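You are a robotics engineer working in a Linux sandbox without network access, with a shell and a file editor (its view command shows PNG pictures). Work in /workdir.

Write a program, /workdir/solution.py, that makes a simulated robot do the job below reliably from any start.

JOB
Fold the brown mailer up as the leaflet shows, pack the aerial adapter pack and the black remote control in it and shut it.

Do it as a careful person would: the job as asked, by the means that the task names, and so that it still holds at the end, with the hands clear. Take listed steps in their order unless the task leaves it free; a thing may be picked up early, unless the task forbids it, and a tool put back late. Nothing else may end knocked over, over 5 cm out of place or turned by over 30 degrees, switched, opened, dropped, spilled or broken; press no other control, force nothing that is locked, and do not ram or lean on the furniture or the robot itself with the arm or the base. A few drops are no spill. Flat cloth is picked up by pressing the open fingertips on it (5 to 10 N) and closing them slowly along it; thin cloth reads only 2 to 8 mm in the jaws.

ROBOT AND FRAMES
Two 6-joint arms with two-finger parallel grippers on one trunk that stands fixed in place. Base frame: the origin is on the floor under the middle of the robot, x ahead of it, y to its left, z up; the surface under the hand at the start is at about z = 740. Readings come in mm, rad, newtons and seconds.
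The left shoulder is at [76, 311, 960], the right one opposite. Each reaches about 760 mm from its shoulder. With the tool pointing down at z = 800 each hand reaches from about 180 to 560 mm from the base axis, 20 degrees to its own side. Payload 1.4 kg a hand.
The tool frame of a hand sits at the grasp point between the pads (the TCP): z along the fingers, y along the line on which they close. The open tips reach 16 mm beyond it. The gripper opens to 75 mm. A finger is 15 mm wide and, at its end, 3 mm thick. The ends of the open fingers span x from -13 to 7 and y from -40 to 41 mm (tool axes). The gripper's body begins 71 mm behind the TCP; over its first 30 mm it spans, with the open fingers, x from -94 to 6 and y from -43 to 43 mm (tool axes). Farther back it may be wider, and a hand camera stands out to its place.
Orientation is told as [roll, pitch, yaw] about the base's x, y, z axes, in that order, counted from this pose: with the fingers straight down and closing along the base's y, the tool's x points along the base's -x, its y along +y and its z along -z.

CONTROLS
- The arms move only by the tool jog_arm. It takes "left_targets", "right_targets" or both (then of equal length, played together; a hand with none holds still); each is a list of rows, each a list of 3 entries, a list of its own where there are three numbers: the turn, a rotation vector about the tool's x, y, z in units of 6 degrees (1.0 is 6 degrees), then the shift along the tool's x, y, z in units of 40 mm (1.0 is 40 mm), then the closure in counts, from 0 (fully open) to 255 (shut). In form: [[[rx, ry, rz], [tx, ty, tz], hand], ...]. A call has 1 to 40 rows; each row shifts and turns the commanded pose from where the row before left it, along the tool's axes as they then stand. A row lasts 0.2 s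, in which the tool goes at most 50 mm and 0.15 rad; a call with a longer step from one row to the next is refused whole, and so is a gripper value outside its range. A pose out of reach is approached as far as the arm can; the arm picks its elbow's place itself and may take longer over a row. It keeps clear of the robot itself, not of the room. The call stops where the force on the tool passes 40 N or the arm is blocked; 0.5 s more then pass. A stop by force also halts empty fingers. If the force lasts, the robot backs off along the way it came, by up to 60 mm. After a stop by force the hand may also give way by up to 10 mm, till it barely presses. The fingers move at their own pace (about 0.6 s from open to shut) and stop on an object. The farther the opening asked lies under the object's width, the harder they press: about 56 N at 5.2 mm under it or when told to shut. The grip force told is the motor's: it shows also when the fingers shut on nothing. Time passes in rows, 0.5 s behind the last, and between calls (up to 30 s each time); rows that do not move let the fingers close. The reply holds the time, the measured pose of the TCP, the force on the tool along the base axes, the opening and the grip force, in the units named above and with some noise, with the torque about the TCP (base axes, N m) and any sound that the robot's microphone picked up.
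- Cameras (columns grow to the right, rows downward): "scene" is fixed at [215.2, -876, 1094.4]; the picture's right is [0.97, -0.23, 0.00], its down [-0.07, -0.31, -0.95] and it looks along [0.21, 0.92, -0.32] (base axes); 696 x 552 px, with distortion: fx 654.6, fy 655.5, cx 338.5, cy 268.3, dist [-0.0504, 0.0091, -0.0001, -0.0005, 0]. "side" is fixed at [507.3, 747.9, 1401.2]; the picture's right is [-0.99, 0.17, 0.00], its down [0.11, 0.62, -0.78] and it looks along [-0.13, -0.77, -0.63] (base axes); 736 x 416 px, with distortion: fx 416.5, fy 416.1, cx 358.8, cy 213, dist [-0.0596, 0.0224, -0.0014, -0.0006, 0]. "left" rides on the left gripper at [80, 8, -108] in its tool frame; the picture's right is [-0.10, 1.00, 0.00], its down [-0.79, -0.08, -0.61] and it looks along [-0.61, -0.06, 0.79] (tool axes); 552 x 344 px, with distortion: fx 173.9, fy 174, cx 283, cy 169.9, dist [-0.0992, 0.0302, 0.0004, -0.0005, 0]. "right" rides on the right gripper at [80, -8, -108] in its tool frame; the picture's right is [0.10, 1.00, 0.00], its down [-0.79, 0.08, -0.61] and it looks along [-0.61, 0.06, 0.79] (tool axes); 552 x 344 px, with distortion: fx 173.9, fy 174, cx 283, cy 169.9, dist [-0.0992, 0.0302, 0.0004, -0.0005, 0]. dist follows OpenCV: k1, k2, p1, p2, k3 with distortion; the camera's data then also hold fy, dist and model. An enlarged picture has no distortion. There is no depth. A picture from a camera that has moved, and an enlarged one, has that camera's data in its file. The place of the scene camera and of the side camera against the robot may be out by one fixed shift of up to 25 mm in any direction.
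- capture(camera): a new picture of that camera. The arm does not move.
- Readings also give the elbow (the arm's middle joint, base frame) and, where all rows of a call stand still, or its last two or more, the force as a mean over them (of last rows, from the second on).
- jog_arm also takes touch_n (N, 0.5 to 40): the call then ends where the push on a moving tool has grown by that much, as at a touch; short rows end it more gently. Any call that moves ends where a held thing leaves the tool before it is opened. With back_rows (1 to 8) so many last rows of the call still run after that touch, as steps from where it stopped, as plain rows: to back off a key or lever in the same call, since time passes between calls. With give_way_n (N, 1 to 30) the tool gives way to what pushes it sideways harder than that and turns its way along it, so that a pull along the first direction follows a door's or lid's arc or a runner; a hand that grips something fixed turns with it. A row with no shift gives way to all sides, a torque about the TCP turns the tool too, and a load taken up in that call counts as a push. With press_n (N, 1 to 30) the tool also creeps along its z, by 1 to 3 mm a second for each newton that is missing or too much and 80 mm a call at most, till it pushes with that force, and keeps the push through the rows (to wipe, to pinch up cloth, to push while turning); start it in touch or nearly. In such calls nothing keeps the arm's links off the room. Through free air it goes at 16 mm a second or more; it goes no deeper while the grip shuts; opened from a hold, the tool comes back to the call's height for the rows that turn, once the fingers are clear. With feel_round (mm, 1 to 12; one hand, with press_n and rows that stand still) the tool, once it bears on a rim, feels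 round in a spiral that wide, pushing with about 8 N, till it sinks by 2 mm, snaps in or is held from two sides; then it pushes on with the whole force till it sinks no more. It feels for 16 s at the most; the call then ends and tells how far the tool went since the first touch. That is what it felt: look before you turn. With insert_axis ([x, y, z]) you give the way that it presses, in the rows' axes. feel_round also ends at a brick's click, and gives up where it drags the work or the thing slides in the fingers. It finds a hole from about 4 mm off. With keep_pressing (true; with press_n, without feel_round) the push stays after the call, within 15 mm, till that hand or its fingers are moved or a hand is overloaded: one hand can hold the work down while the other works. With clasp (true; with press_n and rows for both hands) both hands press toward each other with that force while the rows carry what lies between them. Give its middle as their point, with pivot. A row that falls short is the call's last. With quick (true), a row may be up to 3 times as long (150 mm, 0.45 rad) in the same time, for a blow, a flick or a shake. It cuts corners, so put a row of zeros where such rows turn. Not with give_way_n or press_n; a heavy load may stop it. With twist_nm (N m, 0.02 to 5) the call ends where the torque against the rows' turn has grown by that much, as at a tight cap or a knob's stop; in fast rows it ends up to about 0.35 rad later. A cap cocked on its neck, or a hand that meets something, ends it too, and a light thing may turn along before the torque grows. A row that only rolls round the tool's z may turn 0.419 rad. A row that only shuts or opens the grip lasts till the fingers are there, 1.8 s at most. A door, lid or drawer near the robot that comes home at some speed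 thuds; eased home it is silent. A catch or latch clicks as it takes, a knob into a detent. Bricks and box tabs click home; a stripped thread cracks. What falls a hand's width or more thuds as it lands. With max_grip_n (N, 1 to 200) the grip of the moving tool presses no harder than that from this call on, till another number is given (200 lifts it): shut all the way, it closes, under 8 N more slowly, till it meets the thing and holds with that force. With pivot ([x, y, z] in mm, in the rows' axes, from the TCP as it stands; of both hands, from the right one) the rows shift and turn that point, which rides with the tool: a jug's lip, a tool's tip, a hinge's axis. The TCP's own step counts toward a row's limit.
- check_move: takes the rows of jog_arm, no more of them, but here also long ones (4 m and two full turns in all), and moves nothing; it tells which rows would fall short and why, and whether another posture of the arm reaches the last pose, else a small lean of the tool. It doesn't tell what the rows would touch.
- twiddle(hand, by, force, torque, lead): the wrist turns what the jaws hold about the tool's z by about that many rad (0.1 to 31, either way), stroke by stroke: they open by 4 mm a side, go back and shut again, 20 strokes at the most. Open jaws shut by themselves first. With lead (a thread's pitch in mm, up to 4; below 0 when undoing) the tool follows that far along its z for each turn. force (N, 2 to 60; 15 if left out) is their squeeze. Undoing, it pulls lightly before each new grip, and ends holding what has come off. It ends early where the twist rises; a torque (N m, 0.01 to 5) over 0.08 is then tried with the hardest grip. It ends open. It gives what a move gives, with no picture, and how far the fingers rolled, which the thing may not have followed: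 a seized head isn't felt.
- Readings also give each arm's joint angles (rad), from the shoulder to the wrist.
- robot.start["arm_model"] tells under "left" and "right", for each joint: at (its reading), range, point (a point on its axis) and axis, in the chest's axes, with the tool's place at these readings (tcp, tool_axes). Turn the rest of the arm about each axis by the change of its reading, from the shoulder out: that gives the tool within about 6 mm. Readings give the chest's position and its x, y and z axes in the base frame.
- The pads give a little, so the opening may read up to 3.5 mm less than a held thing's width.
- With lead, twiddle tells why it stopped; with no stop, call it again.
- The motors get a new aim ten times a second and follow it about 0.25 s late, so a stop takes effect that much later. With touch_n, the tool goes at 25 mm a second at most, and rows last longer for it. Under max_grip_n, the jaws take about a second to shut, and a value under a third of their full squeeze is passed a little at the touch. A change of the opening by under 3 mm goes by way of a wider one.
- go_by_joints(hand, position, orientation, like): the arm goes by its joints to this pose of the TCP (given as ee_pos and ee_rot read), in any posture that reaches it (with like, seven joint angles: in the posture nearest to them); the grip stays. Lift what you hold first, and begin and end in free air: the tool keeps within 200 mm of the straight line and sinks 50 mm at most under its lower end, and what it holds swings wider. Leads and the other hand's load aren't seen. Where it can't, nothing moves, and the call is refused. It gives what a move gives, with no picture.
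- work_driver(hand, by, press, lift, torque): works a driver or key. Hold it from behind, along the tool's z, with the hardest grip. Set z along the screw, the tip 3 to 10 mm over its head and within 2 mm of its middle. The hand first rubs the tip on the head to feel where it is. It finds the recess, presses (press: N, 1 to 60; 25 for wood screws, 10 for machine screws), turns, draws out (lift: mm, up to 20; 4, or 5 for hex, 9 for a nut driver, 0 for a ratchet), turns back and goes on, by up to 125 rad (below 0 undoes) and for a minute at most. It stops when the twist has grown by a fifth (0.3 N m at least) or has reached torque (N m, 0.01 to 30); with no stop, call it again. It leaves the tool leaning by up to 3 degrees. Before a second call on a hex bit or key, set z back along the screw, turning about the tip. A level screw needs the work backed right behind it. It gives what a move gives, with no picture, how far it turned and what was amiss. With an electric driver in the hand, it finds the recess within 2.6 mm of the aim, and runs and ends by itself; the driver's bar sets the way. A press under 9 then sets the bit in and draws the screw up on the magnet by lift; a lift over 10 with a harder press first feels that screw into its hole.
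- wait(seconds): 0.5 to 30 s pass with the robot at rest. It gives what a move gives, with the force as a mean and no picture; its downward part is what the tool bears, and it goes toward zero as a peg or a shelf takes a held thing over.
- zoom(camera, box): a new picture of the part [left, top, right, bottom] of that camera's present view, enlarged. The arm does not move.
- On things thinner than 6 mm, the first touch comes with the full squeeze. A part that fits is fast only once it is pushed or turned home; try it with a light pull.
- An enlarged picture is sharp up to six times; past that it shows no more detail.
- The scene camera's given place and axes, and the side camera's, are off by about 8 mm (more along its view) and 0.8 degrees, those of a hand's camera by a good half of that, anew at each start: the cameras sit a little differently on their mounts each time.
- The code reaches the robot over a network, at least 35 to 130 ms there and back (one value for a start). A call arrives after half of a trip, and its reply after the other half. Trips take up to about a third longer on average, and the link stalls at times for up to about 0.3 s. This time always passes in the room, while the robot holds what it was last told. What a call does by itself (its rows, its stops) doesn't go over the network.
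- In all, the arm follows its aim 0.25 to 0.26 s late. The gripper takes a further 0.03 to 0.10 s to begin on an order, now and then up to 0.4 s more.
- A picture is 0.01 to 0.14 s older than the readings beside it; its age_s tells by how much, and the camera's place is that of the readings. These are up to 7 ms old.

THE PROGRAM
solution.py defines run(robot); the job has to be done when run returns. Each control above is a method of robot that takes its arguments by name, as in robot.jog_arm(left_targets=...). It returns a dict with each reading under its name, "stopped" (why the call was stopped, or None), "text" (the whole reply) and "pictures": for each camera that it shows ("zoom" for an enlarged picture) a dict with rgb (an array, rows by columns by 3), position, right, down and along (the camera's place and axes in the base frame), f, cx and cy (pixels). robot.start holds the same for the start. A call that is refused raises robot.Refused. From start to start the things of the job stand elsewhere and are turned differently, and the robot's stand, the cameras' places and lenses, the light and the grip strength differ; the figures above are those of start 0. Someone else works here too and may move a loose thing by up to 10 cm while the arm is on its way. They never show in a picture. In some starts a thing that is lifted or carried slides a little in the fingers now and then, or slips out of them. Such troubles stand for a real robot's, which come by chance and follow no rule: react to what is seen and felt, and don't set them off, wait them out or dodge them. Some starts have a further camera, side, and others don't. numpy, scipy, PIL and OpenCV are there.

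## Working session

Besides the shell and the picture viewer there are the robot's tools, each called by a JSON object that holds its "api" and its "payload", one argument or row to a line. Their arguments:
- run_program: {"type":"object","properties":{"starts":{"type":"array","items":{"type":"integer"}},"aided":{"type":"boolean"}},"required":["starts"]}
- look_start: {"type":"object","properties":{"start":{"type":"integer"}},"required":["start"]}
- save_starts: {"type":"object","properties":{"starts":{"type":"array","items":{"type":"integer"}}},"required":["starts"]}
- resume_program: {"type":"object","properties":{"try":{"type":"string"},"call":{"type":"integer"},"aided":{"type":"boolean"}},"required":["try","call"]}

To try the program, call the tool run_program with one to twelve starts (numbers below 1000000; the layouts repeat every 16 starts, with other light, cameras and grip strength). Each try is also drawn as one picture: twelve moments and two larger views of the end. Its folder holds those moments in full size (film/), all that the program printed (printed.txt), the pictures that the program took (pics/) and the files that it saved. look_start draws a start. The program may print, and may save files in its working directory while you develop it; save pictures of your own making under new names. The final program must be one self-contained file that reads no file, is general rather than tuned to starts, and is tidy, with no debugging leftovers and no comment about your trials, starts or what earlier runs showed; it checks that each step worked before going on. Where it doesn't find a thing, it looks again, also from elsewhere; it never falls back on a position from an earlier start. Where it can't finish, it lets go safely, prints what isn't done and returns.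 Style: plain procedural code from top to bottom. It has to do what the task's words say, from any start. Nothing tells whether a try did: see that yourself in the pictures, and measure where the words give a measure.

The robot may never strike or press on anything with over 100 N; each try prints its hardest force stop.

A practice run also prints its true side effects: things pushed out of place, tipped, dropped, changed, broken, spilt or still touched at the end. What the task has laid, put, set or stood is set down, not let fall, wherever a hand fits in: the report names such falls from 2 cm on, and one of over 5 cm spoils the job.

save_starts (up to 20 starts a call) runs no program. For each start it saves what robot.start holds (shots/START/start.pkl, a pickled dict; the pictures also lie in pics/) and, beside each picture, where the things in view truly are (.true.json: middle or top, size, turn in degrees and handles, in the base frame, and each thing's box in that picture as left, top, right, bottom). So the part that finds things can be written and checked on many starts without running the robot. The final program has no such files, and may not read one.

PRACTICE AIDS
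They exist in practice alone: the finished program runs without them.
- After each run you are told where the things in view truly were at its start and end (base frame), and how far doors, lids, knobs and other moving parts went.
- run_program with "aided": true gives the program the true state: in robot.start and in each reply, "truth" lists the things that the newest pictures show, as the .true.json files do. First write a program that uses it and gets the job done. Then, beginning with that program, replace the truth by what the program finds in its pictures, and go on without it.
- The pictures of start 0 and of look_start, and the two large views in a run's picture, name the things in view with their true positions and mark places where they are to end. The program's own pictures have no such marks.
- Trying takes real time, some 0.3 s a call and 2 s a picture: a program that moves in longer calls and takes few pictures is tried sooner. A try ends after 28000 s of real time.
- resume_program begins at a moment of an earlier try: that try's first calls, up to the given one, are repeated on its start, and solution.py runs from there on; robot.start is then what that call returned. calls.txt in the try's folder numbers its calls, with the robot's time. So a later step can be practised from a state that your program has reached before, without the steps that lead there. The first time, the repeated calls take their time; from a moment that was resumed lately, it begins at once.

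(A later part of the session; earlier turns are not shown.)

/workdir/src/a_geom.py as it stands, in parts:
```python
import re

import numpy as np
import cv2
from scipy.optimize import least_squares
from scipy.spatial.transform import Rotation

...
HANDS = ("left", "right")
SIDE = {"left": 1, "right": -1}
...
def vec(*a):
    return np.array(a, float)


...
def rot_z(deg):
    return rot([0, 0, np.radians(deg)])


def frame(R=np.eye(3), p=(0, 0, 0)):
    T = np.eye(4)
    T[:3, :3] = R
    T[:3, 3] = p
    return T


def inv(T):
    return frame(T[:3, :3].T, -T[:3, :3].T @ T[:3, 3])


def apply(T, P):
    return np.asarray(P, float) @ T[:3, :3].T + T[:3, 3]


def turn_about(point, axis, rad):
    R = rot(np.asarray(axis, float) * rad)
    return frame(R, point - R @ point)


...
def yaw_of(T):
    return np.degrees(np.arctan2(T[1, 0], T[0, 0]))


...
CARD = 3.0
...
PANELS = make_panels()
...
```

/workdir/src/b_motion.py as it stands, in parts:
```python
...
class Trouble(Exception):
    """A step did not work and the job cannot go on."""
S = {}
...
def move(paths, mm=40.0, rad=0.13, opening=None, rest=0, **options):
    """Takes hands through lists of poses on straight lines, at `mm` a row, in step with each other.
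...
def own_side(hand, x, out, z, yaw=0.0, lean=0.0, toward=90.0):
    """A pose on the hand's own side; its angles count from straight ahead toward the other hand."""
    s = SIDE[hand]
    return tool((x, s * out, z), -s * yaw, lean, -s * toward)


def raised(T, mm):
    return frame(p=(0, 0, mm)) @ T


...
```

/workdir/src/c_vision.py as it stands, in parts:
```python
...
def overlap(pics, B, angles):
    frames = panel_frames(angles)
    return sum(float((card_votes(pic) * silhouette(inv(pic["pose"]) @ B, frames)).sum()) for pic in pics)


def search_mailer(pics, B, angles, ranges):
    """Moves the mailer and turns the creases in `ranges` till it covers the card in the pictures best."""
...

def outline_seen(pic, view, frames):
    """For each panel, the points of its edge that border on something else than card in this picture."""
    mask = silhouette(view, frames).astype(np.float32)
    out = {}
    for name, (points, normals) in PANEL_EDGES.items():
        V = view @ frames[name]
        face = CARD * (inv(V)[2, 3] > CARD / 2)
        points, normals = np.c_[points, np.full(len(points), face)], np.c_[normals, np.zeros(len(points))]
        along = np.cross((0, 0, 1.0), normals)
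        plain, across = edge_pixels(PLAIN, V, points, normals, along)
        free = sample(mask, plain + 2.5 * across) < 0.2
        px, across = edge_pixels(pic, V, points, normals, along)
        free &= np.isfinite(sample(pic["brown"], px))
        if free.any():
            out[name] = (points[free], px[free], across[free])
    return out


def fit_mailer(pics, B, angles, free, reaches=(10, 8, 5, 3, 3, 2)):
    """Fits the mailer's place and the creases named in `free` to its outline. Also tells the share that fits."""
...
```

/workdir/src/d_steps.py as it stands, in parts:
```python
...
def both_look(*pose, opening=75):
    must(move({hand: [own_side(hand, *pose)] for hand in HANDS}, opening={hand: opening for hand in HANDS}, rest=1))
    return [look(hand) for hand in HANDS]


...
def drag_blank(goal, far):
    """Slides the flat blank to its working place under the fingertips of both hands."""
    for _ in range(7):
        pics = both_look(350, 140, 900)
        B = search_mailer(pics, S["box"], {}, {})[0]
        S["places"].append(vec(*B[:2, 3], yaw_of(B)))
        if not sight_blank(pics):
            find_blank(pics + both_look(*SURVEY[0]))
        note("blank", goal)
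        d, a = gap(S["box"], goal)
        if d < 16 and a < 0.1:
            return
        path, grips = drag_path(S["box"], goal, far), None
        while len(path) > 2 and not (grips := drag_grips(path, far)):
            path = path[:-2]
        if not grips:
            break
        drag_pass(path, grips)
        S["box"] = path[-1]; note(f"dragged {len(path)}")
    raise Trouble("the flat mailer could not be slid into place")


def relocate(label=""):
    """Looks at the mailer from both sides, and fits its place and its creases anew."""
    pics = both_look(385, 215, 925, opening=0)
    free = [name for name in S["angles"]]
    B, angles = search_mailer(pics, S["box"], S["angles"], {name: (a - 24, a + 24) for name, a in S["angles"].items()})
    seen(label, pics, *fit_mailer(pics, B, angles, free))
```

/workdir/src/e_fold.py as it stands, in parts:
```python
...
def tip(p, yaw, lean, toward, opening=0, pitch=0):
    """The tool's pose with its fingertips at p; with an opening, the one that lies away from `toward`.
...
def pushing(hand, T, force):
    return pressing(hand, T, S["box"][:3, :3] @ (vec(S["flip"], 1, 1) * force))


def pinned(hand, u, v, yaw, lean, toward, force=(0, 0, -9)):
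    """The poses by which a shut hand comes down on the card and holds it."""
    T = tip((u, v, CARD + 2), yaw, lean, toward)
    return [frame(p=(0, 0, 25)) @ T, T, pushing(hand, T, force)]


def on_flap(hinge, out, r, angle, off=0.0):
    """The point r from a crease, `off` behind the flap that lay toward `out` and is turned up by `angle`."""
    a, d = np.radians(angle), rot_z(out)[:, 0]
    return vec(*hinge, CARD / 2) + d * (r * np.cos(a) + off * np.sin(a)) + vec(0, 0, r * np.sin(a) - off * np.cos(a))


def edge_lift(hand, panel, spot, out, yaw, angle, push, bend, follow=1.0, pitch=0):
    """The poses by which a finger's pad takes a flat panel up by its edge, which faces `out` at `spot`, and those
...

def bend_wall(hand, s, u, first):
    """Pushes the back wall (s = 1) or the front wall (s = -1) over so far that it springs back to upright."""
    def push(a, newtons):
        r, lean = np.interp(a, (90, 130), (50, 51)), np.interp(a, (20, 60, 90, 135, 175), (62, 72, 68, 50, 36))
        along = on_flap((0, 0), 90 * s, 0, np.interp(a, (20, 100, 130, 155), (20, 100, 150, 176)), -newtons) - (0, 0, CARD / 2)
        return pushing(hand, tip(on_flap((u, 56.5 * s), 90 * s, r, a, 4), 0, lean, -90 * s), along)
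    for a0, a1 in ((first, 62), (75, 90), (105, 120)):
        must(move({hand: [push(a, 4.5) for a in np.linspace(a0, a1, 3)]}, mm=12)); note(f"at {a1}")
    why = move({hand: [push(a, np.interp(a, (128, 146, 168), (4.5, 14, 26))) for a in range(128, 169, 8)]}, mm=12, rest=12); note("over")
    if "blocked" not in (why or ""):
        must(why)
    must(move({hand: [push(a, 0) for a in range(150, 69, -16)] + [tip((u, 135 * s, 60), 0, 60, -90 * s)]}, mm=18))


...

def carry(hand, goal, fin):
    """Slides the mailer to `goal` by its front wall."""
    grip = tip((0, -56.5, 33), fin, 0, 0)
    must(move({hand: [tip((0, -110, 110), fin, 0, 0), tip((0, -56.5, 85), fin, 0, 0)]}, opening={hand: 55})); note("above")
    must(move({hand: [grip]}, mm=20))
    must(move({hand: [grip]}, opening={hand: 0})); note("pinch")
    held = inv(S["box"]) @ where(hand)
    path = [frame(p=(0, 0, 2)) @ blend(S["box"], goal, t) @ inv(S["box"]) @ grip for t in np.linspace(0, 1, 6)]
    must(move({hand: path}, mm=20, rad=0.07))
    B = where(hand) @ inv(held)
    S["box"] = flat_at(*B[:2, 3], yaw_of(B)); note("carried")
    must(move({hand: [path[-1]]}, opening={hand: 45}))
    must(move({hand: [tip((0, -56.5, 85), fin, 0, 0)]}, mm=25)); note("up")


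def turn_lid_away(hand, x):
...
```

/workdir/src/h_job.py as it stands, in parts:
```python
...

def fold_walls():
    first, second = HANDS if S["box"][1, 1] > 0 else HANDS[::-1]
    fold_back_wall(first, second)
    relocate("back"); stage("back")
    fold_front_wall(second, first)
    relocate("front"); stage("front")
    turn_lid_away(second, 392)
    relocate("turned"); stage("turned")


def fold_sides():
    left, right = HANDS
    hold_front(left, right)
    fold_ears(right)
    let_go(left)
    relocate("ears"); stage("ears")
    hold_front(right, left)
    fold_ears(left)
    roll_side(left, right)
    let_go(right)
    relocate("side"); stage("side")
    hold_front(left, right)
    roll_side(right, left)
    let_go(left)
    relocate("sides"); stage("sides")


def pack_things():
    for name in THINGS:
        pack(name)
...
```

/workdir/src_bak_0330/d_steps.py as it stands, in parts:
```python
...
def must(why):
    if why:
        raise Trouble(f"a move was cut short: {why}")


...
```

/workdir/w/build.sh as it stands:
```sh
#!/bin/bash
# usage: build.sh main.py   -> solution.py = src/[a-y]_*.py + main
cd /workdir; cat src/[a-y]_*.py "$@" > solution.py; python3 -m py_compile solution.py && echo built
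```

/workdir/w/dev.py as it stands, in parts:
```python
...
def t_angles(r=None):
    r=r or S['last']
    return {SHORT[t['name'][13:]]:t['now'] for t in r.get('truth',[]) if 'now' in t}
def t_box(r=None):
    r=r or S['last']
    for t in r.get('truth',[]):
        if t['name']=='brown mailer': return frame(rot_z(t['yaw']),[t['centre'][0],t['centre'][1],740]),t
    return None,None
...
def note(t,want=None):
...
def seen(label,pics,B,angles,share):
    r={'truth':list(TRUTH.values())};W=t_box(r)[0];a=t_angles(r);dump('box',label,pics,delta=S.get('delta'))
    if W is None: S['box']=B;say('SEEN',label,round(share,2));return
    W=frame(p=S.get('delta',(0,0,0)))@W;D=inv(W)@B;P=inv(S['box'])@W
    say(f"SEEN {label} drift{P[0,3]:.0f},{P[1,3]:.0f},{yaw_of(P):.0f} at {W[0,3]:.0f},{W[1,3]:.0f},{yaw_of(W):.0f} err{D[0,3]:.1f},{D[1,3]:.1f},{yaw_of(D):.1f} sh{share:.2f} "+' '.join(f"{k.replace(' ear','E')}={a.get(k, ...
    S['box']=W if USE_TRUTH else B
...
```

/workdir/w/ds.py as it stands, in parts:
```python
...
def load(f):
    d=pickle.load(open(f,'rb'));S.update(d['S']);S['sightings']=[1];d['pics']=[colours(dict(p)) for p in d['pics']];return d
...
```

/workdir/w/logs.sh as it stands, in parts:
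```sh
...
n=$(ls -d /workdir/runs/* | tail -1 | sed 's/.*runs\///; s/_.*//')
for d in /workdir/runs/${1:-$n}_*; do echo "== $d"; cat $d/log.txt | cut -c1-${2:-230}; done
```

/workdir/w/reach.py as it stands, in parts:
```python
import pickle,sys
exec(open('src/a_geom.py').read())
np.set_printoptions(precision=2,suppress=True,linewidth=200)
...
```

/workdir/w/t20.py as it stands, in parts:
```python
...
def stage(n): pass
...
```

```bash
cd /workdir; sed -n '1,/^def search_mailer/p' src/c_vision.py
```

```text
# ---------------------------------------------------------------- seeing


def camera_pose(pic):
    R = np.array([pic["right"], pic["down"], pic["along"]], float).T
    return frame(Rotation.from_matrix(R).as_matrix(), pic["position"])


def project(pic, P):
    """Pixels of points given in the camera's own frame; nan for those that it cannot see."""
    z = np.where(P[..., 2] > 15, P[..., 2], np.nan)
    x, y = P[..., 0] / z, P[..., 1] / z
    if "dist" in pic:
        k1, k2, p1, p2, k3 = pic["dist"]
        r2 = x * x + y * y
        g = 1 + r2 * (k1 + r2 * (k2 + r2 * k3))
        x, y = x * g + 2 * p1 * x * y + p2 * (r2 + 2 * x * x), y * g + p1 * (r2 + 2 * y * y) + 2 * p2 * x * y
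    return np.stack([pic["cx"] + pic["f"] * x, pic["cy"] + pic.get("fy", pic["f"]) * y], -1)


def rays(pic, px):
    """Directions, in the camera's frame, of pixels."""
    K = np.array([[pic["f"], 0, pic["cx"]], [0, pic.get("fy", pic["f"]), pic["cy"]], [0, 0, 1.0]])
    stop = (cv2.TERM_CRITERIA_COUNT, 30, 0)
    xy = cv2.undistortPointsIter(np.asarray(px, float).reshape(-1, 1, 2), K,
                                 np.array(pic.get("dist", np.zeros(5)), float), None, None, stop)[:, 0]
    return np.c_[xy, np.ones(len(xy))]


def sample(image, px):
    px = np.nan_to_num(px, nan=-1e4).clip(-1e4, 1e4).astype(np.float32)
    flat = px.reshape(-1, 2)
    pad = np.zeros((-len(flat) % 1000, 2), np.float32)
    grid = np.vstack([flat, pad]).reshape(-1, 1000, 2)
    out = cv2.remap(image, grid, None, cv2.INTER_LINEAR, borderMode=cv2.BORDER_CONSTANT, borderValue=(np.nan,) * 4)
    return out.reshape((-1,) + image.shape[2:])[:len(flat)].reshape(px.shape[:-1] + image.shape[2:])


def outline_points(polygon, spacing):
    """Points along a polygon's sides, with the outward direction at each."""
    P = np.array(polygon, float)
    Q = np.roll(P, -1, 0)
    turn = np.sign(np.sum(P[:, 0] * Q[:, 1] - P[:, 1] * Q[:, 0]))
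    points, normals = [], []
    for a, b in zip(P, Q):
        length = np.linalg.norm(b - a)
        n = int(round(length / spacing))
        for i in range(n):
            points.append(a + (b - a) * (i + 0.5) / n)
            normals.append(turn * vec(b[1] - a[1], a[0] - b[0]) / length)
    return np.array(points).reshape(-1, 2), np.array(normals).reshape(-1, 2)


def in_polygon(polygon, P):
    A = np.array(polygon, float)
    B = np.roll(A, -1, 0)
    x, y = P[..., 0, None], P[..., 1, None]
    dy = np.where(B[:, 1] == A[:, 1], 1e-9, B[:, 1] - A[:, 1])
    crossing = ((A[:, 1] > y) != (B[:, 1] > y)) & (x < A[:, 0] + (y - A[:, 1]) * (B[:, 0] - A[:, 0]) / dy)
    return crossing.sum(-1) % 2 == 1


def on_blank(P):
    return np.any([in_polygon(p[3], P) for p in PANELS.values()], 0)


def blank_edges(spacing=4.0):
    points, normals = [], []
    for _, _, _, polygon in PANELS.values():
        p, n = outline_points(polygon, spacing)
        free = ~on_blank(p + 1.0 * n)
        points.append(p[free])
        normals.append(n[free])
    for slot in SLOTS:
        p, n = outline_points(slot, spacing)
        points.append(p)
        normals.append(-n)
    p, n = np.vstack(points), np.vstack(normals)
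    return np.c_[p, np.full(len(p), CARD)], np.c_[n, np.zeros(len(n))]


BLANK_EDGE, BLANK_NORMAL = blank_edges()


def hand_hulls(opening):
    """The gripper as convex pieces, in its tool frame."""
    hulls = [[(x, y, z) for x in (-94, 6) for y in (-43, 43) for z in (-92, -69)],
             [(-44 + 33 * np.cos(a), 33 * np.sin(a), z) for a in np.arange(0, 6.2, 0.5) for z in (-92, -200)]]
    for s in (1, -1):
        hulls.append([(x, s * (opening / 2 + y), z) for z, fin, thick in ((16, -6, 3), (-54, -86, 24), (-71, -90, 24))
                      for x in (fin, 7) for y in (-0.5, thick)])
    return [np.array(h, float) for h in hulls]


def hidden_by_hands(pic):
    mask = np.zeros(pic["rgb"].shape[:2], np.uint8)
    view = inv(pic["pose"])
    for hand, (T, opening) in pic["hands"].items():
        hulls = hand_hulls(opening)
        if hand != pic["hand"]:
            hulls.append(np.array([(x, y, z) for x in (-14, 106) for y in (-24, 24) for z in (-138, -102)], float))
        for hull in hulls:
            edges = np.linspace(hull[:, None], hull[None], 5).reshape(-1, 3)
            P = apply(view @ T, edges)
            P = P[(P[:, 2] > 16) & (np.hypot(P[:, 0], P[:, 1]) < 2.6 * P[:, 2])]
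            if len(P) > 2:
                cv2.fillConvexPoly(mask, cv2.convexHull(np.round(project(pic, P)).astype(np.int32)), 1)
    size = 7 if S["sightings"] else 25
    return cv2.dilate(mask, np.ones((size, size), np.uint8)) > 0


def camera_at(pic, e):
    return true_pose(pic["hand"], pic["q"], e) @ twist(e[6:12]) @ pic["mount"]


def colours(pic):
    """Adds the images that the search works on. They are nan where a hand is in the way."""
    rgb = cv2.GaussianBlur(pic["rgb"].astype(np.float32), (0, 0), 0.6)
    hidden = hidden_by_hands(pic)
    warmth = np.log((rgb[..., 0] + 4) / (rgb[..., 2] + 4))
    grey = (np.abs(warmth - 0.03) < 0.17) & (rgb[..., 1] > 70) & ~hidden
    level = np.median(warmth[grey]) if grey.sum() > 2000 else 0.03
    pic["warmth"] = np.where(hidden, np.nan, warmth - level).astype(np.float32)
    pic["brown"] = np.where(hidden, np.nan, rgb[..., 0] - np.exp(level) * rgb[..., 2]).astype(np.float32)
    pic["light"] = np.where(hidden, np.nan, rgb.mean(-1)).astype(np.float32)
    return pic


def prepare(pic, hand):
    pic = dict(pic, hand=hand, q=read_joints(S["last"], hand), hands={h: (where(h), S["last"][h + "_width"]) for h in HANDS})
    pic["mount"] = inv(forward(S["chain"][hand], pic["q"])[0]) @ camera_pose(pic)
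    pic["pose"] = camera_at(pic, S["error"][hand])
    return colours(pic)


def look(hand):
    return prepare(S["robot"].capture(camera=hand)["pictures"][hand], hand)


MAP_STEP = 4.0
MAP = np.stack(np.meshgrid(np.arange(40, 860, MAP_STEP), np.arange(-700, 700, MAP_STEP), indexing="ij"), -1)


def from_above(pic, image, height, grid=MAP):
    """A picture's image laid out on a grid at this height over the table; nan where it is not seen."""
    P = apply(inv(pic["pose"]), np.dstack([grid, np.full(grid.shape[:2], TABLE + height)]))
    P[np.hypot(P[..., 0], P[..., 1]) > 2.4 * P[..., 2]] = np.nan
    return sample(image, project(pic, P))


def flat_at(x, y, yaw):
    return frame(rot_z(yaw), (x, y, TABLE))


def square(half, step):
    return np.stack(np.meshgrid(*2 * [np.arange(-half, half + 1) * step], indexing="ij"), -1)


def mean_vote(votes):
    votes = np.array(votes)
    return (np.nansum(votes, 0) / np.maximum(1, np.isfinite(votes).sum(0))).astype(np.float32)


def best_match(vote, grid, shape, yaws):
    """Where on the grid, and turned by which of the yaws, the shape agrees best with the votes; and how well."""
    half = len(shape) // 2
    padded, best = cv2.copyMakeBorder(vote, *4 * [half], cv2.BORDER_CONSTANT), (None, -9.0)
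    for yaw in yaws:
        turned = cv2.warpAffine(shape, cv2.getRotationMatrix2D((half, half), float(yaw), 1), shape.shape[:2])
        score = cv2.matchTemplate(padded, turned, cv2.TM_CCORR) / np.abs(shape).sum()
        i = np.unravel_index(score.argmax(), score.shape)
        if score[i] > best[1]:
            best = (flat_at(*grid[i], yaw), score[i])
    return best


def card_likeness(pic):
    return (np.clip((pic["warmth"] - 0.21) / 0.1, -1, 1) * np.clip(pic["light"] / 30 - 0.3, 0, 1)).astype(np.float32)


def spot_blank(pics):
    """The place of the flat blank, to a centimetre or two, and how well it matches there (0 to 1)."""
    shape = on_blank(square(80, MAP_STEP)).astype(np.float32)
    shape = 2 * shape - cv2.dilate(shape, np.ones((13, 13), np.uint8))
    return best_match(mean_vote([from_above(pic, card_likeness(pic), CARD) for pic in pics]), MAP, shape, range(-180, 180, 3))


THINGS = {"aerial adapter pack": (80, 45, 20), "black remote control": (92, 40, 18)}
PATCHES = {"aerial adapter pack": {"blue": (8.5, 22.5), "white": (-22.5, 8.5)}, "black remote control": {"black": (-20, 20)}}


def colour_votes(pic, colour, grid, heights):
    """Above 0 where, at all these heights, the picture shows the colour. Light and dark count against what is around."""
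    step, votes = grid[1, 0, 0] - grid[0, 0, 0], []
    for height in heights:
        light, warmth = (from_above(pic, pic[k], height, grid) for k in ("light", "warmth"))
        around = np.where(np.isfinite(light), light, np.nanmedian(pic["light"])).astype(np.uint8)
        light = light / (1.0 + cv2.medianBlur(around, int(140 / step) | 1))
        votes.append({"black": np.minimum((0.62 - light) / 0.1, (0.25 - warmth) / 0.08),
                      "white": np.minimum((light - 1.08) / 0.08, (0.2 - warmth) / 0.05),
                      "blue": (-0.35 - warmth) / 0.15}[colour])
    vote = np.min(votes, 0).clip(-1, 1).astype(np.float32)
    filled = cv2.morphologyEx(np.nan_to_num(vote, nan=-1), cv2.MORPH_CLOSE, np.ones(2 * [int(14 / step) | 1], np.uint8))
    return np.where(np.isfinite(vote), filled, np.nan)


def spot_thing(pics, name, near=None, floor=0):
    """The thing's place, with its length along the first axis; None if it is not seen on the table, or near `near`."""
    length, _, height = THINGS[name]

    def match(grid, yaws):
        step, votes, shapes = grid[1, 0, 0] - grid[0, 0, 0], [], []
        for colour, (low, high) in PATCHES[name].items():
            outside = (np.abs(square(int(70 / step), step) - (0, (low + high) / 2)) - (length / 2, (high - low) / 2)).max(-1)
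            inner, rim = np.clip(0.5 - outside / step, 0, 1), np.clip(0.5 - (outside - 10) / step, 0, 1)
            shapes.append(inner / inner.sum() - (rim - inner) / (rim - inner).sum())
            heights = floor + height * (vec(0.1, 0.9) if colour == "black" else vec(1))
            votes.append(mean_vote([colour_votes(pic, colour, grid, heights) for pic in pics]))
        votes = np.dstack(votes)
        votes[(grid[..., 0] < 150) | (grid[..., 0] > 700) | (np.abs(grid[..., 1]) > 640)] = -1
        return best_match(votes, grid, np.dstack(shapes).astype(np.float32), yaws)
    T = match(MAP if near is None else square(45, 4.0) + near[:2, 3], range(0, 360, 10))[0]
    T, score = match(square(85, 1.0) + T[:2, 3], yaw_of(T) + np.arange(-10, 11, 2)); S["dbg"] = score
    return T if score > (0.35 if near is None else 0.5) else None


def find_edges(pic, px, across, reach):
    """How far along `across` the nearest step from card to not card lies from each pixel; nan if none."""
    s = np.arange(-reach - 1, reach + 1.01, 0.25)
    profile = sample(pic["brown"], px[:, None] + s[None, :, None] * across[:, None])
    step = np.nan_to_num(profile[:, :-8] - profile[:, 8:])
    s = s[4:-4]
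    k = (step * np.exp(-0.5 * (s / reach) ** 2)).argmax(1)
    found = (step[np.arange(len(k)), k] > 9) & (k > 0) & (k < len(s) - 1)
    return np.where(found, s[k], np.nan)


def edge_pixels(pic, view, points, normals, along):
    """The pixels of edge points, and the picture's direction across the edge, away from the card."""
    P = apply(view, points)
    P[np.hypot(P[:, 0], P[:, 1]) > 2.4 * P[:, 2]] = np.nan
    px = project(pic, P)
    t = project(pic, apply(view, points + 0.5 * along)) - px
    outward = project(pic, apply(view, points + 0.5 * normals)) - px
    across = np.c_[t[:, 1], -t[:, 0]] / (np.linalg.norm(t, axis=1)[:, None] + 1e-9)
    return px, across * np.sign((across * outward).sum(1))[:, None]


def fit_camera(pic, B, reaches=(24, 24, 16, 16, 12, 8, 5, 3, 3, 2)):
    """The camera's pose in the frame of the flat blank, its covariance, and the share of edges that fit."""
    C = inv(B) @ pic["pose"]
    scale = vec(1, 1, 1, 0.004, 0.004, 0.004)
    along = np.cross((0, 0, 1.0), BLANK_NORMAL)
    for reach in reaches:
        px, across = edge_pixels(pic, inv(C), BLANK_EDGE, BLANK_NORMAL, along)
        seen = np.isfinite(sample(pic["brown"], px))
        miss = find_edges(pic, px, across, reach)
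        ok = np.isfinite(miss)
        if ok.sum() < 40:
            return C, None, 0.0
        J = np.array([((project(pic, apply(inv(C @ twist(d)), BLANK_EDGE[ok])) - px[ok]) * across[ok]).sum(1)
                      for d in np.diag(0.1 * scale)]).T / 0.1
        J, miss, x = np.nan_to_num(J), miss[ok], np.zeros(6)
        for _ in range(6):
            weight = 1 / (1 + ((miss - J @ x) / max(0.5, reach / 5)) ** 2)
            H = J.T @ (J * weight[:, None]) + 0.02 * np.eye(6)
            x = np.linalg.solve(H, J.T @ (weight * miss))
        C = C @ twist(x * scale)
    return C, 4 * np.linalg.inv(H) * np.outer(scale, scale), (np.abs(miss) < 1).sum() / seen.sum()


def sight_blank(pics):
    """Adds these pictures of the flat blank, which lies at the newest of S["places"], to what is known of the arms."""
    count = 0
    for pic in pics:
        pic["pose"] = camera_at(pic, S["error"][pic["hand"]])
        C, cov, share = fit_camera(pic, flat_at(*S["places"][-1]))
        pic["dbg"] = (C, share)
        if share > 0.5:
            cov = cov + np.diag(np.r_[3 * [0.6], 3 * [0.004]] ** 2)
            keep = {k: pic[k] for k in ("hand", "q", "mount")}
            S["sightings"].append((keep, len(S["places"]) - 1, C, np.linalg.inv(np.linalg.cholesky(cov))))
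            count += 1
    if count:
        adjust()
    return count


ERROR_MEAN = np.r_[np.radians([0, -0.5, 0.8]), np.zeros(12)]
ERROR_SD = np.r_[np.radians([0.6, 0.3, 0.5, 3.0, 2.0, 3.0]), 6, 6, 6, np.radians([0.4, 0.4, 0.3]), 4, 4, 4]


def slope(f, x, step):
    y = f(x)
    return y, np.array([f(x + d) - y for d in np.diag(step)]).T / step


def adjust():
    """Fits the errors of both arms and the blank's places to all sightings."""
    x = np.r_[S["error"]["left"], S["error"]["right"], np.ravel(S["places"])]
    step = np.r_[ERROR_SD, 1, 1, 1] * 1e-3
    for _ in range(3):
        H, g = 1e-4 * np.eye(len(x)), np.zeros(len(x))
        terms = []
        for i, hand in enumerate(HANDS):
            def prior(e):
                off = true_pose(hand, S["usual"][hand], e) - forward(S["chain"][hand], S["usual"][hand])[0]
                return (np.r_[e[:12], off[:3, 3]] - ERROR_MEAN) / ERROR_SD
            own = np.arange(15) + 15 * i
            terms.append((own, *slope(prior, x[own], step[:15]), 1.0))
        for pic, place, C, whiten in S["sightings"]:
            def miss(e):
                D = inv(flat_at(*e[15:]) @ C) @ camera_at(pic, e)
                return whiten @ np.r_[D[:3, 3], cv2.Rodrigues(D[:3, :3])[0][:, 0]]
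            own = np.r_[np.arange(15) + 15 * HANDS.index(pic["hand"]), np.arange(3) + 30 + 3 * place]
            r, J = slope(miss, x[own], step)
            terms.append((own, r, J, (1 + r @ r / 20) ** -0.5))
        for own, r, J, weight in terms:
            H[np.ix_(own, own)] += weight * J.T @ J
            g[own] += weight * J.T @ r
        x = x - np.linalg.solve(H, g)
    S["error"] = {hand: x[15 * i:15 * i + 15] for i, hand in enumerate(HANDS)}
    S["places"] = list(x[30:].reshape(-1, 3))
    S["box"] = flat_at(*S["places"][-1])
    S["dbg"] = np.array([t[1] for t in terms[2:]])


PLAIN = {"f": 100.0, "cx": 220.0, "cy": 140.0}
PLAIN_RAYS = np.dstack([*np.meshgrid((np.arange(440) - 220) / 100, (np.arange(280) - 140) / 100), np.ones((280, 440))])
PANEL_EDGES = {name: outline_points(panel[3], 4.0) for name, panel in PANELS.items()}


def silhouette(view, frames):
    """The mailer as the camera PLAIN would see it."""
    mask = np.zeros(PLAIN_RAYS.shape[:2], np.uint8)
    for name, T in frames.items():
        polygon = np.array(PANELS[name][3])
        P = apply(view @ T, np.c_[polygon, np.full(len(polygon), CARD / 2)])
        if P[:, 2].min() < 20:
            P = np.linspace(P, np.roll(P, -1, 0), 30, axis=1).reshape(-1, 3)
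            P = P[P[:, 2] >= 20]
        if len(P) > 2:
            cv2.fillPoly(mask, [np.round(8 * project(PLAIN, P)).astype(np.int32)], 1, shift=3)
    return mask


def card_votes(pic):
    """For each pixel of PLAIN: above 0 where the picture shows card, below where it does not."""
    if "votes" not in pic:
        votes = np.nan_to_num(sample(card_likeness(pic), project(pic, 100 * PLAIN_RAYS)))
        pic["votes"] = (votes / np.linalg.norm(PLAIN_RAYS, axis=-1) ** 3).astype(np.float32)
    return pic["votes"]


def overlap(pics, B, angles):
    frames = panel_frames(angles)
    return sum(float((card_votes(pic) * silhouette(inv(pic["pose"]) @ B, frames)).sum()) for pic in pics)


def search_mailer(pics, B, angles, ranges):
```

```bash
cd /workdir; grep -c "^THING [ab]" runs/07[5-8]*/log.txt | tr '\n' ' ' | sed 's/runs\///g; s/\/log.txt//g'; echo; grep -h "THING held\|THING packed" runs/078*/log.txt | cut -c1-80; cat w/ds.py; ls runs/*/d_box* | sed 's/.*d_box_[0-9]*_//' | sort | uniq -c; sed -n '/MARK front/,$p' runs/078_start23/log.txt | cut -c1-200 | sed 's/\[ */[/g; s/  */ /g' | grep "SEEN\|MARK"
```

```text
075_start16:2 075_start20:2 075_start22:3 075_start25:1 076_start16:2 076_start20:2 076_start25:4 076_start26:3 077_start16:2 078_start17:2 078_start18:2 078_start19:1 078_start21:1 078_start23:4 078_start24:2 078_start27:4 078_start28:3 
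THING held aerial at 31,-4,-0 z89 tilt2
THING packed aerial at 27,2,1 z13 tilt0
THING held black  at -38,-3,-2 z77 tilt1
THING packed black  at -36,8,-4 z12 tilt0
THING held aerial at 27,-5,0 z89 tilt2
THING packed aerial at 24,4,0 z13 tilt0
THING held black  at -35,-5,0 z90 tilt1
THING packed black  at -32,3,0 z12 tilt0
THING held aerial at 31,-7,-0 z91 tilt1
THING packed aerial at 31,-3,-0 z13 tilt0
THING held black  at -33,-6,-0 z88 tilt1
THING packed black  at -32,3,-0 z12 tilt0
# dataset helpers; exec after col.py
def redo(p):
    """rebuild a prepared picture from a dump"""
    pic=dict(p)
    rgb = cv2.GaussianBlur(pic["rgb"].astype(np.float32), (0, 0), 0.6)
    return colours(pic)
def load(f):
    d=pickle.load(open(f,'rb'));S.update(d['S']);S['sightings']=[1];d['pics']=[colours(dict(p)) for p in d['pics']];return d
def tile(ims,cols,w=400):
    ims=[cv2.resize(i,(w,int(w*i.shape[0]/i.shape[1])),interpolation=cv2.INTER_AREA) for i in ims];h=max(i.shape[0] for i in ims)
    ims=[np.pad(i,((0,h-i.shape[0]),(0,0),(0,0))) for i in ims];ims+=[ims[0]*0]*(-len(ims)%cols)
    cv2.imwrite('/workdir/w/m.png',np.vstack([np.hstack(ims[i:i+cols]) for i in range(0,len(ims),cols)])[...,::-1])
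def label(im,t):
    im=np.ascontiguousarray(im);cv2.putText(im,t,(3,14),0,.5,(255,255,0),1,cv2.LINE_AA);return im
def thing_truth(d):
    t=[t for t in d['truth'] if t['name']==d['name']]
    return t and (flat_at(*t[0]['centre'][:2],t[0]['yaw']+90*(t[0]['size'][1]>t[0]['size'][0])),t[0])
     12 back.pkl
      4 ears.pkl
      6 front.pkl
      8 packed.pkl
      4 shut.pkl
      4 side.pkl
      4 sides.pkl
      4 tilted.pkl
      6 turned.pkl
MARK front call 75
SEEN turned drift-5,-0,-1 at 393,6,-91 err-1.2,-0.8,0.8 sh0.98 
MARK turned call 93
SEEN ears drift0,-1,-1 at 391,7,-91 err-0.2,-0.4,0.7 sh0.96 
MARK ears call 110
SEEN side drift3,6,-1 at 397,4,-91 err0.7,-0.7,-0.0 sh0.93 frontE-=90(-9)
MARK side call 147
SEEN sides drift-4,-0,0 at 396,7,-91 err-0.6,-0.5,0.3 sh0.92 top-=89(+11)
MARK sides call 175
SEEN packed drift-0,1,-0 at 396,8,-91 err0.4,0.3,0.3 sh0.92 
SEEN packed drift-0,-0,-0 at 396,8,-91 err0.1,0.4,0.3 sh0.92 top-=89(+9)
MARK packed call 203
MARK wings call 226
SEEN shut drift-25,-14,5 at 436,50,-85 err0.7,-0.2,-0.0 sh0.89 backE-=90(-10) front=90(-13) frontE+=90(-11) frontE-=90(-18) top-=89(+13) wing-=103(-13)
MARK end call 253
```

```bash
cd /workdir; python3 - <<'EOF'
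p='src/c_vision.py';s=open(p).read()
a=s.index('def search_mailer');b=s.index('def outline_seen')
s=s[:a]+'''def search_mailer(pics, B, angles, doubts):
    """Moves the mailer, and tries the angles listed for the creases in `doubts`, till it covers the card best."""
    for size in (32, 16, 8, 4):
        for _ in range(8):
            shifts = [B @ frame(rot_z(s * d[2] * size / 3), s * size * vec(*d[:2], 0)) for d in np.eye(3) for s in (1, -1)]
            scores = [overlap(pics, C, angles) for C in shifts]
            if max(scores) < overlap(pics, B, angles) * (1 + size / 400) + 2:
                break
            B = shifts[int(np.argmax(scores))]
        tried = [{**angles, **dict(zip(doubts, choice))} for choice in product(*doubts.values())]
        angles = max(tried, key=lambda a: overlap(pics, B, a))
    return B, angles


'''+s[b:]
open(p,'w').write(s)
p='src/a_geom.py';s=open(p).read()
s=s.replace('import re\n','import re\nfrom itertools import product\n').replace('from scipy.optimize import least_squares\n','')
open(p,'w').write(s)
EOF
grep -n least_squares src/*.py; head -12 w/v2.py; cat > w/v4.py <<'EOF'
import glob,sys,pickle,time
exec(''.join(open(f).read() for f in sorted(glob.glob('/workdir/src/[a-y]_*.py'))))
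exec(open('/workdir/w/dev.py').read());exec(open('/workdir/w/ds.py').read())
R=range
DOUBT={'back':{'back':R(0,105,10),'lid':(0,30,60,90)},'front':{'front':R(0,105,10)},'turned':{'front':R(60,105,10),'back':R(60,105,10)},
 'ears':{'front ear+':R(-40,131,20),'back ear+':R(-40,131,20)},'side':{'outer-':R(0,101,15),'top-':(0,30,60,90)},'sides':{'outer+':R(0,101,15),'top+':(0,30,60,90)},'shut':{'lid':R(0,101,10),'tuck':(0,45,90)}}
for lab in sys.argv[1].split(','):
  for f in sorted(glob.glob(f'/workdir/runs/{sys.argv[2] if len(sys.argv)>2 else ""}*/d_box_*_{lab}.pkl')):
    d=load(f);r={'truth':d['truth']};W=t_box(r)[0];a=t_angles(r);t=time.time()
    B0=d['box']@frame(rot_z(float(os.environ.get('DY',0))),(float(os.environ.get('DU',0)),float(os.environ.get('DV',0)),0))
    B,an=search_mailer(d['pics'],B0,d['angles'],DOUBT[lab]);an0=dict(an)
    B,an,sh=fit_mailer(d['pics'],B,an,list(an))
    D=inv(frame(p=d['delta'])@W)@B if W is not None and d.get('delta') is not None else np.full((4,4),np.nan)
    print(f.split('/')[3],lab,f"err{D[0,3]:.0f},{D[1,3]:.0f},{yaw_of(D):.1f} sh{sh:.2f}",' '.join(f"{k}={a.get(k,np.nan):.0f}:{an0[k]:.0f}>{an[k]:.0f}" for k in DOUBT[lab]),f'{time.time()-t:.1f}s')
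EOF
python3 w/v4.py back,front,ears,side,shut
```

```text
exec(open('/workdir/w/col.py').read());exec(open('/workdir/w/mock.py').read())
def truth_of(n,name):
    t=[t for t in things(n) if t['name']==name][0]
    return flat_at(*t['centre'][:2],t['yaw']+90*(t['size'][1]>t['size'][0]))
for n in (6,8,11,14):
    pics,S0,start=pickle.load(open(f'w/sv_{n}.pkl','rb'));S.update(S0)
    for name in THINGS:
        t0=time.time();T=spot_thing(pics,name);W=truth_of(n,name)
        print(n,name[:6],round(S['dbg'],2),None if T is None else ((inv(W)@T)[:2,3].round(1),round(wrap(2*yaw_of(inv(W)@T))/2)),round(time.time()-t0,1),'foot',leaflet_foot(pics),spot_blank(pics)[1].round(2))
for n in range(16):
    m=mock(n);o=f'{n}'
    for name in THINGS:
076_start16 back err1,-0,-0.4 sh0.92 back=91:90>92 lid=-0:0>-1 1.2s
076_start20 back err1,1,0.4 sh0.96 back=88:90>89 lid=-0:0>-0 1.3s
076_start25 back err-1,0,0.5 sh0.93 back=91:90>91 lid=-1:0>-2 1.1s
076_start26 back err-1,-0,-0.3 sh0.94 back=92:90>92 lid=-2:0>-3 1.2s
078_start17 back err-0,0,0.6 sh0.84 back=27:20>27 lid=86:90>82 1.1s
078_start18 back err-1,0,-0.1 sh0.93 back=92:90>93 lid=-1:0>-3 1.3s
078_start19 back err0,-0,0.4 sh0.95 back=91:90>91 lid=-4:0>-4 1.2s
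078_start21 back err1,-1,-0.0 sh0.89 back=90:90>90 lid=-1:0>-2 1.2s
078_start23 back err1,-0,0.3 sh0.89 back=92:90>93 lid=-1:0>-2 1.1s
078_start24 back err-2,-0,0.4 sh0.72 back=78:80>77 lid=-0:0>1 1.2s
078_start27 back err-1,-1,-0.2 sh0.93 back=87:90>88 lid=-1:0>-2 1.1s
078_start28 back err1,-0,-0.1 sh0.88 back=91:90>92 lid=-2:0>-3 1.1s
076_start25 front err-1,1,0.2 sh0.73 front=39:50>38 0.8s
076_start26 front err-1,-1,-0.4 sh0.85 front=40:50>38 0.8s
077_start16 front err1,0,-0.2 sh0.94 front=90:80>87 0.8s
078_start23 front err2,1,0.9 sh0.91 front=90:80>79 0.8s
078_start27 front err-1,-2,0.2 sh0.85 front=91:80>94 0.8s
078_start28 front err1,-1,-0.1 sh0.93 front=90:80>93 0.8s
077_start16 ears err-0,-2,0.0 sh0.97 front ear+=94:20>2 back ear+=94:100>93 1.7s
078_start23 ears err0,-0,0.6 sh0.97 front ear+=94:20>1 back ear+=93:100>94 1.9s
078_start27 ears err1,0,-0.1 sh0.76 front ear+=94:20>2 back ear+=93:100>93 1.8s
078_start28 ears err-0,0,0.6 sh0.79 front ear+=94:0>1 back ear+=93:100>93 1.8s
077_start16 side err0,-2,-0.6 sh0.95 outer-=90:90>89 top-=91:60>56 1.2s
078_start23 side err1,-1,-0.0 sh0.93 outer-=90:90>89 top-=90:60>57 1.2s
078_start27 side err2,0,-0.5 sh0.94 outer-=90:90>89 top-=91:60>56 1.1s
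078_start28 side err1,-1,-0.2 sh0.94 outer-=90:90>89 top-=90:60>58 1.2s
077_start16 shut err1,-1,-0.6 sh0.98 lid=94:100>109 tuck=86:90>90 1.3s
078_start23 shut err0,0,0.0 sh0.96 lid=92:100>113 tuck=87:90>90 1.6s
078_start27 shut err2,1,0.1 sh0.95 lid=94:100>111 tuck=nan:90>90 1.4s
078_start28 shut err0,0,0.5 sh0.96 lid=92:100>111 tuck=nan:90>90 1.6s
```

```bash
cd /workdir; python3 - <<'EOF'
p='src/e_fold.py';s=open(p).read()
a=s.index('def bend_wall');b=s.index('def carry')
s=s[:a]+'''def wall_push(hand, s, u, a, newtons):
    """The pose in which a finger pushes on the back wall (s = 1) or the front wall (s = -1), turned up by a."""
    r, lean = np.interp(a, (90, 130), (50, 51)), np.interp(a, (20, 60, 90, 135, 175), (62, 72, 68, 50, 36))
    along = on_flap((0, 0), 90 * s, 0, np.interp(a, (20, 100, 130, 155), (20, 100, 150, 176)), -newtons) - (0, 0, CARD / 2)
    return pushing(hand, tip(on_flap((u, 56.5 * s), 90 * s, r, a, 4), 0, lean, -90 * s), along)


def raise_wall(hand, s, u, first):
    must(move({hand: [wall_push(hand, s, u, a, 4.5) for a in np.linspace(first, 120, 9)]}, mm=10)); note("at 120")
    move({hand: [wall_push(hand, s, u, 128, 4.5), wall_push(hand, s, u, 136, 8)]}, mm=12); note("at 136")


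def overbend_wall(hand, s, u):
    """Presses a wall down over the floor so far that it springs back to upright."""
    move({hand: [wall_push(hand, s, u, a, f) for a, f in ((144, 13), (152, 17), (160, 22), (168, 26))]}, mm=12, rest=10); note("over")
    must(move({hand: [wall_push(hand, s, u, a, 0) for a in range(150, 69, -16)] + [tip((u, 135 * s, 60), 0, 60, -90 * s)]}, mm=18))


def lift_lid(folder, holder):
    """Takes the flat lid up by its wing's edge, so that it stays a little off the table."""
    lift, leave = edge_lift(folder, "lid", (-98, 216.3), 110, 20, 29, 11, 2)
    hold = pinned(holder, -52, 95, 0, 48, 90, (-1, 3, -24))
    must(move({holder: [raised(hold[0], 30)], folder: [raised(lift[0], 30)]}, opening={holder: 0, folder: 62}))
    must(move({holder: hold}, mm=20))
    must(move({folder: lift[:5]}, mm=10)); note("push")
    must(move({folder: lift[5:]}, mm=8)); note("up")
    must(move({folder: leave + [tip((-60, 310, 90), 0, 10, -90)]}, mm=25))
    must(move({holder: hold[1::-1]}, mm=25))


def fold_back_wall(folder, holder, angle):
    """Folds the back wall up from `angle`. A flat one is first drawn up by the lid: the finger goes in close to the
    lid's crease and never slides toward it, or that crease would give instead."""
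    hold = pinned(holder, -15, -26, 0, 58, 90, (0, 1, -22))
    if angle < 35:
        start = [tip((0, 320, 70), 0, 30, -90), tip((0, 320, 40), 0, 55, -90), tip((0, 305, 10), 0, 55, -90)]
        under = [(272, 10, 55), (252, 36, 72), (212, 74, 82), (172, 60, 82), (152, 48, 82), (144, 44, 80)]
        arc = ((40, 100, 80), (55, 103, 80), (70, 105, 80), (85, 106, 80), (98, 106, 80), (75, 80, 78), (62, 58, 74))
        under += [(*on_flap((0, 56.5), 90, r, a)[1:], lean) for a, r, lean in arc]
    else:
        start, under = [tip((0, 200, 90), 0, 45, -90), tip((0, 160, 45), 0, 70, -90)], [(*on_flap((0, 56.5), 90, 50, angle, 15)[1:], 70)]
    must(move({holder: hold, folder: start}, mm=20, opening={holder: 0, folder: 0})); note("held")
    for k in (under[:6], under[6:8], under[8:11], under[11:]):
        if k: must(move({folder: [tip((0, v, w), 0, lean, -90) for v, w, lean in k]}, mm=15)); note("under")
    raise_wall(folder, 1, 0, max(angle, 60))
    overbend_wall(folder, 1, 0)
    must(move({holder: hold[1::-1] + [tip((0, -100, 80), 0, 50, 90)]}, mm=25)); note("back")


def fold_front_wall(folder, holder, angle):
    """Folds the front wall up from `angle`. To get a finger under a flat one, the holder tips the mailer by its lid."""
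    def tilting(a, v=70):
        return tip(apply(turn_about(vec(0, 56.5, 0), vec(-1, 0, 0), np.radians(a)), (0, v, 205)), 0, 35, 0)
    over = [tip((0, 200, 150), 0, 30, -90)] + [tip((0, v, w), 0, 35, 0) for v, w in ((160, 250), (20, 250), (20, 205))]
    must(move({holder: over, folder: [tip((52, -170, 60), 0, 55, 90)]}, opening={holder: 0, folder: 0})); note("over")
    if angle < 25:
        must(move({holder: [tilting(a) for a in (0, 12, 24)]}, mm=12)); note("tilt")
        must(move({folder: [tip((52, -150, 14), 0, 60, 90), tip((52, -97, 12), 0, 60, 90)]}, mm=15))
        must(move({holder: [tilting(12), tilting(0), tilting(0, 10)]}, mm=15))
        S["box"] = S["box"] @ frame(p=(0, 10, 0))
    hold = pinned(holder, -50, 22, -10, 16, 30, (0, -1, -25))
    must(move({holder: [raised(hold[0], 60)] + hold}, mm=15)); note("held")
    raise_wall(folder, -1, 52, max(angle - 10, 25))
    over = [tip((-40, 5, 90), 0, 15, 0)] + [tip((0, v, w), 0, 35, 0) for v, w in ((-5, 190), (0, 260), (180, 260))]
    must(move({holder: hold[1::-1] + [tip((-50, 10, 90), 0, 15, 0)]}, mm=30)); note("lifted")
    overbend_wall(folder, -1, 52); note("front")
    must(move({holder: over + [own_side(holder, 330, 300, 960)], folder: [tip((52, -170, 70), 0, 55, 90)]}, mm=30))


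'''+s[b:]
open(p,'w').write(s)

p='src/d_steps.py';s=open(p).read()
a=s.index('def relocate')
s=s[:a]+'''def relocate(label="", **doubts):
    """Looks at the mailer from both sides and fits its place anew. Of the angles listed for a crease, it finds the
    right one. Returns the angles of the creases."""
    pics = both_look(385, 215, 925, opening=0)
    B, angles = search_mailer(pics, S["box"], S["angles"], doubts)
    B, angles, share = fit_mailer(pics, B, angles, list(angles))
    seen(label, pics, B, angles, share)
    return angles
'''
s=s.replace('search_mailer(pics, S["box"], {}, {})[0]','search_mailer(pics, S["box"], {}, {})[0]')
open(p,'w').write(s)

p='src/h_job.py';s=open(p).read()
a=s.index('def fold_walls');b=s.index('def fold_sides')
s=s[:a]+'''def fold_walls():
    first, second = HANDS if S["box"][1, 1] > 0 else HANDS[::-1]
    S["flip"], angle = SIDE[first], 0
    S["angles"].update({"back": 90, "lid": 0, "back ear+": -35, "back ear-": -35})
    for _ in range(4):
        if angle < 35:
            lift_lid(first, second)
        fold_back_wall(first, second, angle)
        angle = relocate("back", back=range(0, 105, 10), lid=range(0, 91, 30))["back"]
        if angle > 83:
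            break
    else:
        raise Trouble("the back wall does not stay upright")
    stage("back")
    angle = 0
    S["angles"].update({"front": 90, "front ear+": -35, "front ear-": -35})
    for _ in range(4):
        fold_front_wall(second, first, angle)
        angle = relocate("front", front=range(0, 105, 10))["front"]
        if angle > 72:
            break
    else:
        raise Trouble("the front wall does not stay upright")
    stage("front")
    turn_lid_away(second, 392)
    relocate("turned"); stage("turned")


'''+s[b:]
open(p,'w').write(s)
EOF
cat w/t20.py | head -40; cat w/f1.py
```

```text
exec(open('/workdir/w/col.py').read());exec(open('/workdir/w/mock.py').read())
FF=False
def truth_of(n,name):
    t=[t for t in things(n) if t['name']==name][0]
    return flat_at(*t['centre'][:2],t['yaw']+90*(t['size'][1]>t['size'][0]))
def seen_thing(*a): pass
def stage(n): pass
def dump(*a): pass
def glance(n): pass
def relocate(n): both_look(385,215,925,opening=0);note('look '+n)
def spot_thing(pics,name,near=None): return S['things'].get(name,truth_of(N,name))
def survey():
    for p in SURVEY+GAUGING: both_look(*p)
    S['robot'].near={};S['robot'].worst={}
    return [1]
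def leaflet_foot(p): return 650
def search_mailer(p,B,*a): return B,{}
def sight_blank(p): return 1
j0=jaws
def jaws(hand,opening,rows=2,**o):
    m=S['robot']
    if o.get('max_grip_n')==30: m.hold[hand]=44 if hand=='right' else 39
    if o.get('max_grip_n')==200: m.hold[hand]=0
    return j0(hand,opening,rows,**o)
for N in map(int,sys.argv[2:]):
    m=mock(N);print('start',N)
    try:
        lay_out()
        if sys.argv[1]=='all': fold_walls();fold_sides();pack_things();shut()
    except Trouble as e: print('TROUBLE',e)
    print('t',m.t)
def main(robot):
    robot=Counted(robot);begin(robot)
    lay_out();fold_walls();fold_sides();pack_things();shut()
```

```bash
cd /workdir; python3 - <<'EOF'
p='src/e_fold.py';s=open(p).read()
s=s.replace('''        start, under = [tip((0, 200, 90), 0, 45, -90), tip((0, 160, 45), 0, 70, -90)], [(*on_flap((0, 56.5), 90, 50, angle, 15)[1:], 70)]
''','''        start = [tip((0, 310, 100), 0, 45, -90), tip((0, 290, 55), 0, 72, -90)]
        under = [(160, 45, 75), (*on_flap((0, 56.5), 90, 50, angle, 15)[1:], 72)]
''')
open(p,'w').write(s)
s=open('w/t20.py').read()
s=s.replace("def relocate(n): both_look(385,215,925,opening=0);note('look '+n)","def relocate(n,**k): both_look(385,215,925,opening=0);note('look '+n);return {k:90 for k in PANELS}")
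open('w/t20.py','w').write(s)
EOF
python3 w/t20.py all 1 4 2>&1 | cut -c1-170 | grep -A22 "^held" | grep -v "^--" | head -50; w/build.sh w/dev.py w/f1.py
```

```text
built
```

```bash
cd /workdir; python3 w/t20.py all 1 2>&1 | cut -c1-150 | head -40
```

```text
start 1
foot 650
   dragged 25 t=64 l.tip/back ear-=0 l.tip/front=0 l.tip/front ear-=0 l.tip/outer-=0 r.tip/front=0 r.tip/front ear+=0 r.tip/outer+=0
   push t=72 r.body/lid=1 r.body/tuck=16 r.fin/back=-1 r.fin/lid=-1 r.tip/lid=0
   up t=74 gap=41 l.arm/tuck=-1
   held t=81 l.arm/tuck=17 r.body/front=17 r.body/lid=1 r.fin/back=-1 r.fin/lid=-1 r.tip/back=0
   under t=84 jl5=6
   under t=88 l.tip/lid=-1
   under t=89 l.tip/lid=0
   at 120 t=92 l.fin/back=7 l.fin/lid=0 l.tip/back=0 l.tip/lid=0
   at 136 t=93 l.body/lid=7 l.body/wing+=7 l.fin/back=0 l.fin/lid=-1 l.fin/wing+=-1 l.tip/back=3 l.tip/lid=3
   over t=96 gap=35 l.arm/lid=-1 l.arm/tuck=1 l.body/lid=0 l.body/wing+=0 l.cam/lid=10 l.cam/wing-=6 l.cyl/lid=1 l.fin/back=0 l.fin/lid=0 l.fin/wing+=
   back t=100 l.body/lid=0 l.body/wing+=1 l.cyl/lid=15 l.fin/back=0 l.fin/lid=0 l.fin/wing+=0 l.tip/back=0 l.tip/lid=1 r.body/front=17
   tilt t=111 l.fin/tuck=1 l.tip/tuck=2
   held t=120 l.body/lid=4 l.body/tuck=4 l.cam/wing-=17 l.fin/tuck=2 l.tip/tuck=0
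   at 120 t=123 r.fin/front=4 r.fin/front ear+=3 r.tip/front=0 r.tip/front ear+=1
   at 136 t=124 gap=38 r.fin/front=0 r.fin/front ear+=0 r.tip/front=3
   lifted t=126 gap=38 l.arm/tuck=5 l.body/lid=3 l.body/tuck=2 l.cam/wing-=17 l.cyl/tuck=14
   over t=129 r.body/front=17 r.body/front ear+=13 r.fin/front=0 r.fin/front ear+=0
   front t=132 r.fin/front=0 r.fin/front ear+=0 r.tip/front=0 r.tip/front ear+=3
   look front t=139 l.arm/tuck=8 l.body/tuck=5 l.cyl/tuck=17
   pinch t=144 r.fin/front=0 r.tip/front=-1
   carried t=147 r.cam/lid=2 r.cam/tuck=2 r.cam/wing-=0 r.fin/front=2 r.tip/front=-1
   pinch t=159 r.fin/front=0 r.tip/front=-1
   carried t=162 r.arm/tuck=-2 r.arm/wing-=8 r.body/lid=16 r.body/wing-=0 r.cyl/wing-=16 r.fin/front=2 r.fin/wing-=1 r.tip/front=-1
   held t=176 l.fin/front=2 l.tip/front=-1
   flat t=184 -maxx=-570 r.arm/wing+=10 r.body/wing+=0 r.cyl/wing+=9 r.fin/back=0 r.fin/back ear+=-1 r.fin/lid=0 r.fin/wing+=-1 r.tip/back=-1 r.tip/ba
   ear t=187 r.body/wing+=2 r.fin/back=-1 r.fin/back ear+=2 r.fin/wing+=2 r.tip/back=0 r.tip/back ear+=0
   flat t=195 r.arm/wing+=13 r.fin/front=0 r.fin/front ear+=-1 r.tip/front=-1 r.tip/front ear+=-1
   ear t=198 r.arm/wing+=13 r.fin/front=1 r.fin/front ear+=0 r.tip/front=0
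   let go t=204 l.fin/front=2 l.tip/front=-1
   held t=214 r.fin/front=2 r.tip/front=-1
   flat t=222 -maxx=-574 l.arm/wing-=10 l.body/wing-=0 l.cyl/wing-=8 l.fin/back=0 l.fin/back ear-=-1 l.fin/lid=1 l.fin/wing-=0 l.tip/back=-1 l.tip/bac
   ear t=225 l.body/wing-=3 l.fin/back=2 l.fin/back ear-=2 l.fin/wing-=3 l.tip/back=0 l.tip/back ear-=1
   flat t=233 l.arm/wing-=13 l.body/inner-=17 l.fin/front=0 l.fin/front ear-=0 l.tip/front=-1 l.tip/front ear-=-1
   ear t=236 l.arm/wing-=13 l.body/inner-=17 l.fin/back ear-=9 l.fin/front=0 l.fin/front ear-=4 l.tip/front=0
   upright t=242 -maxx=-562 l.fin/wing-=9 l.tip/back=0
   tilted t=246 r.fin/front=2 r.tip/front=-1
   under t=248 l.tip/inner-=7
   down t=250 r.fin/front=2 r.tip/front=-1
```

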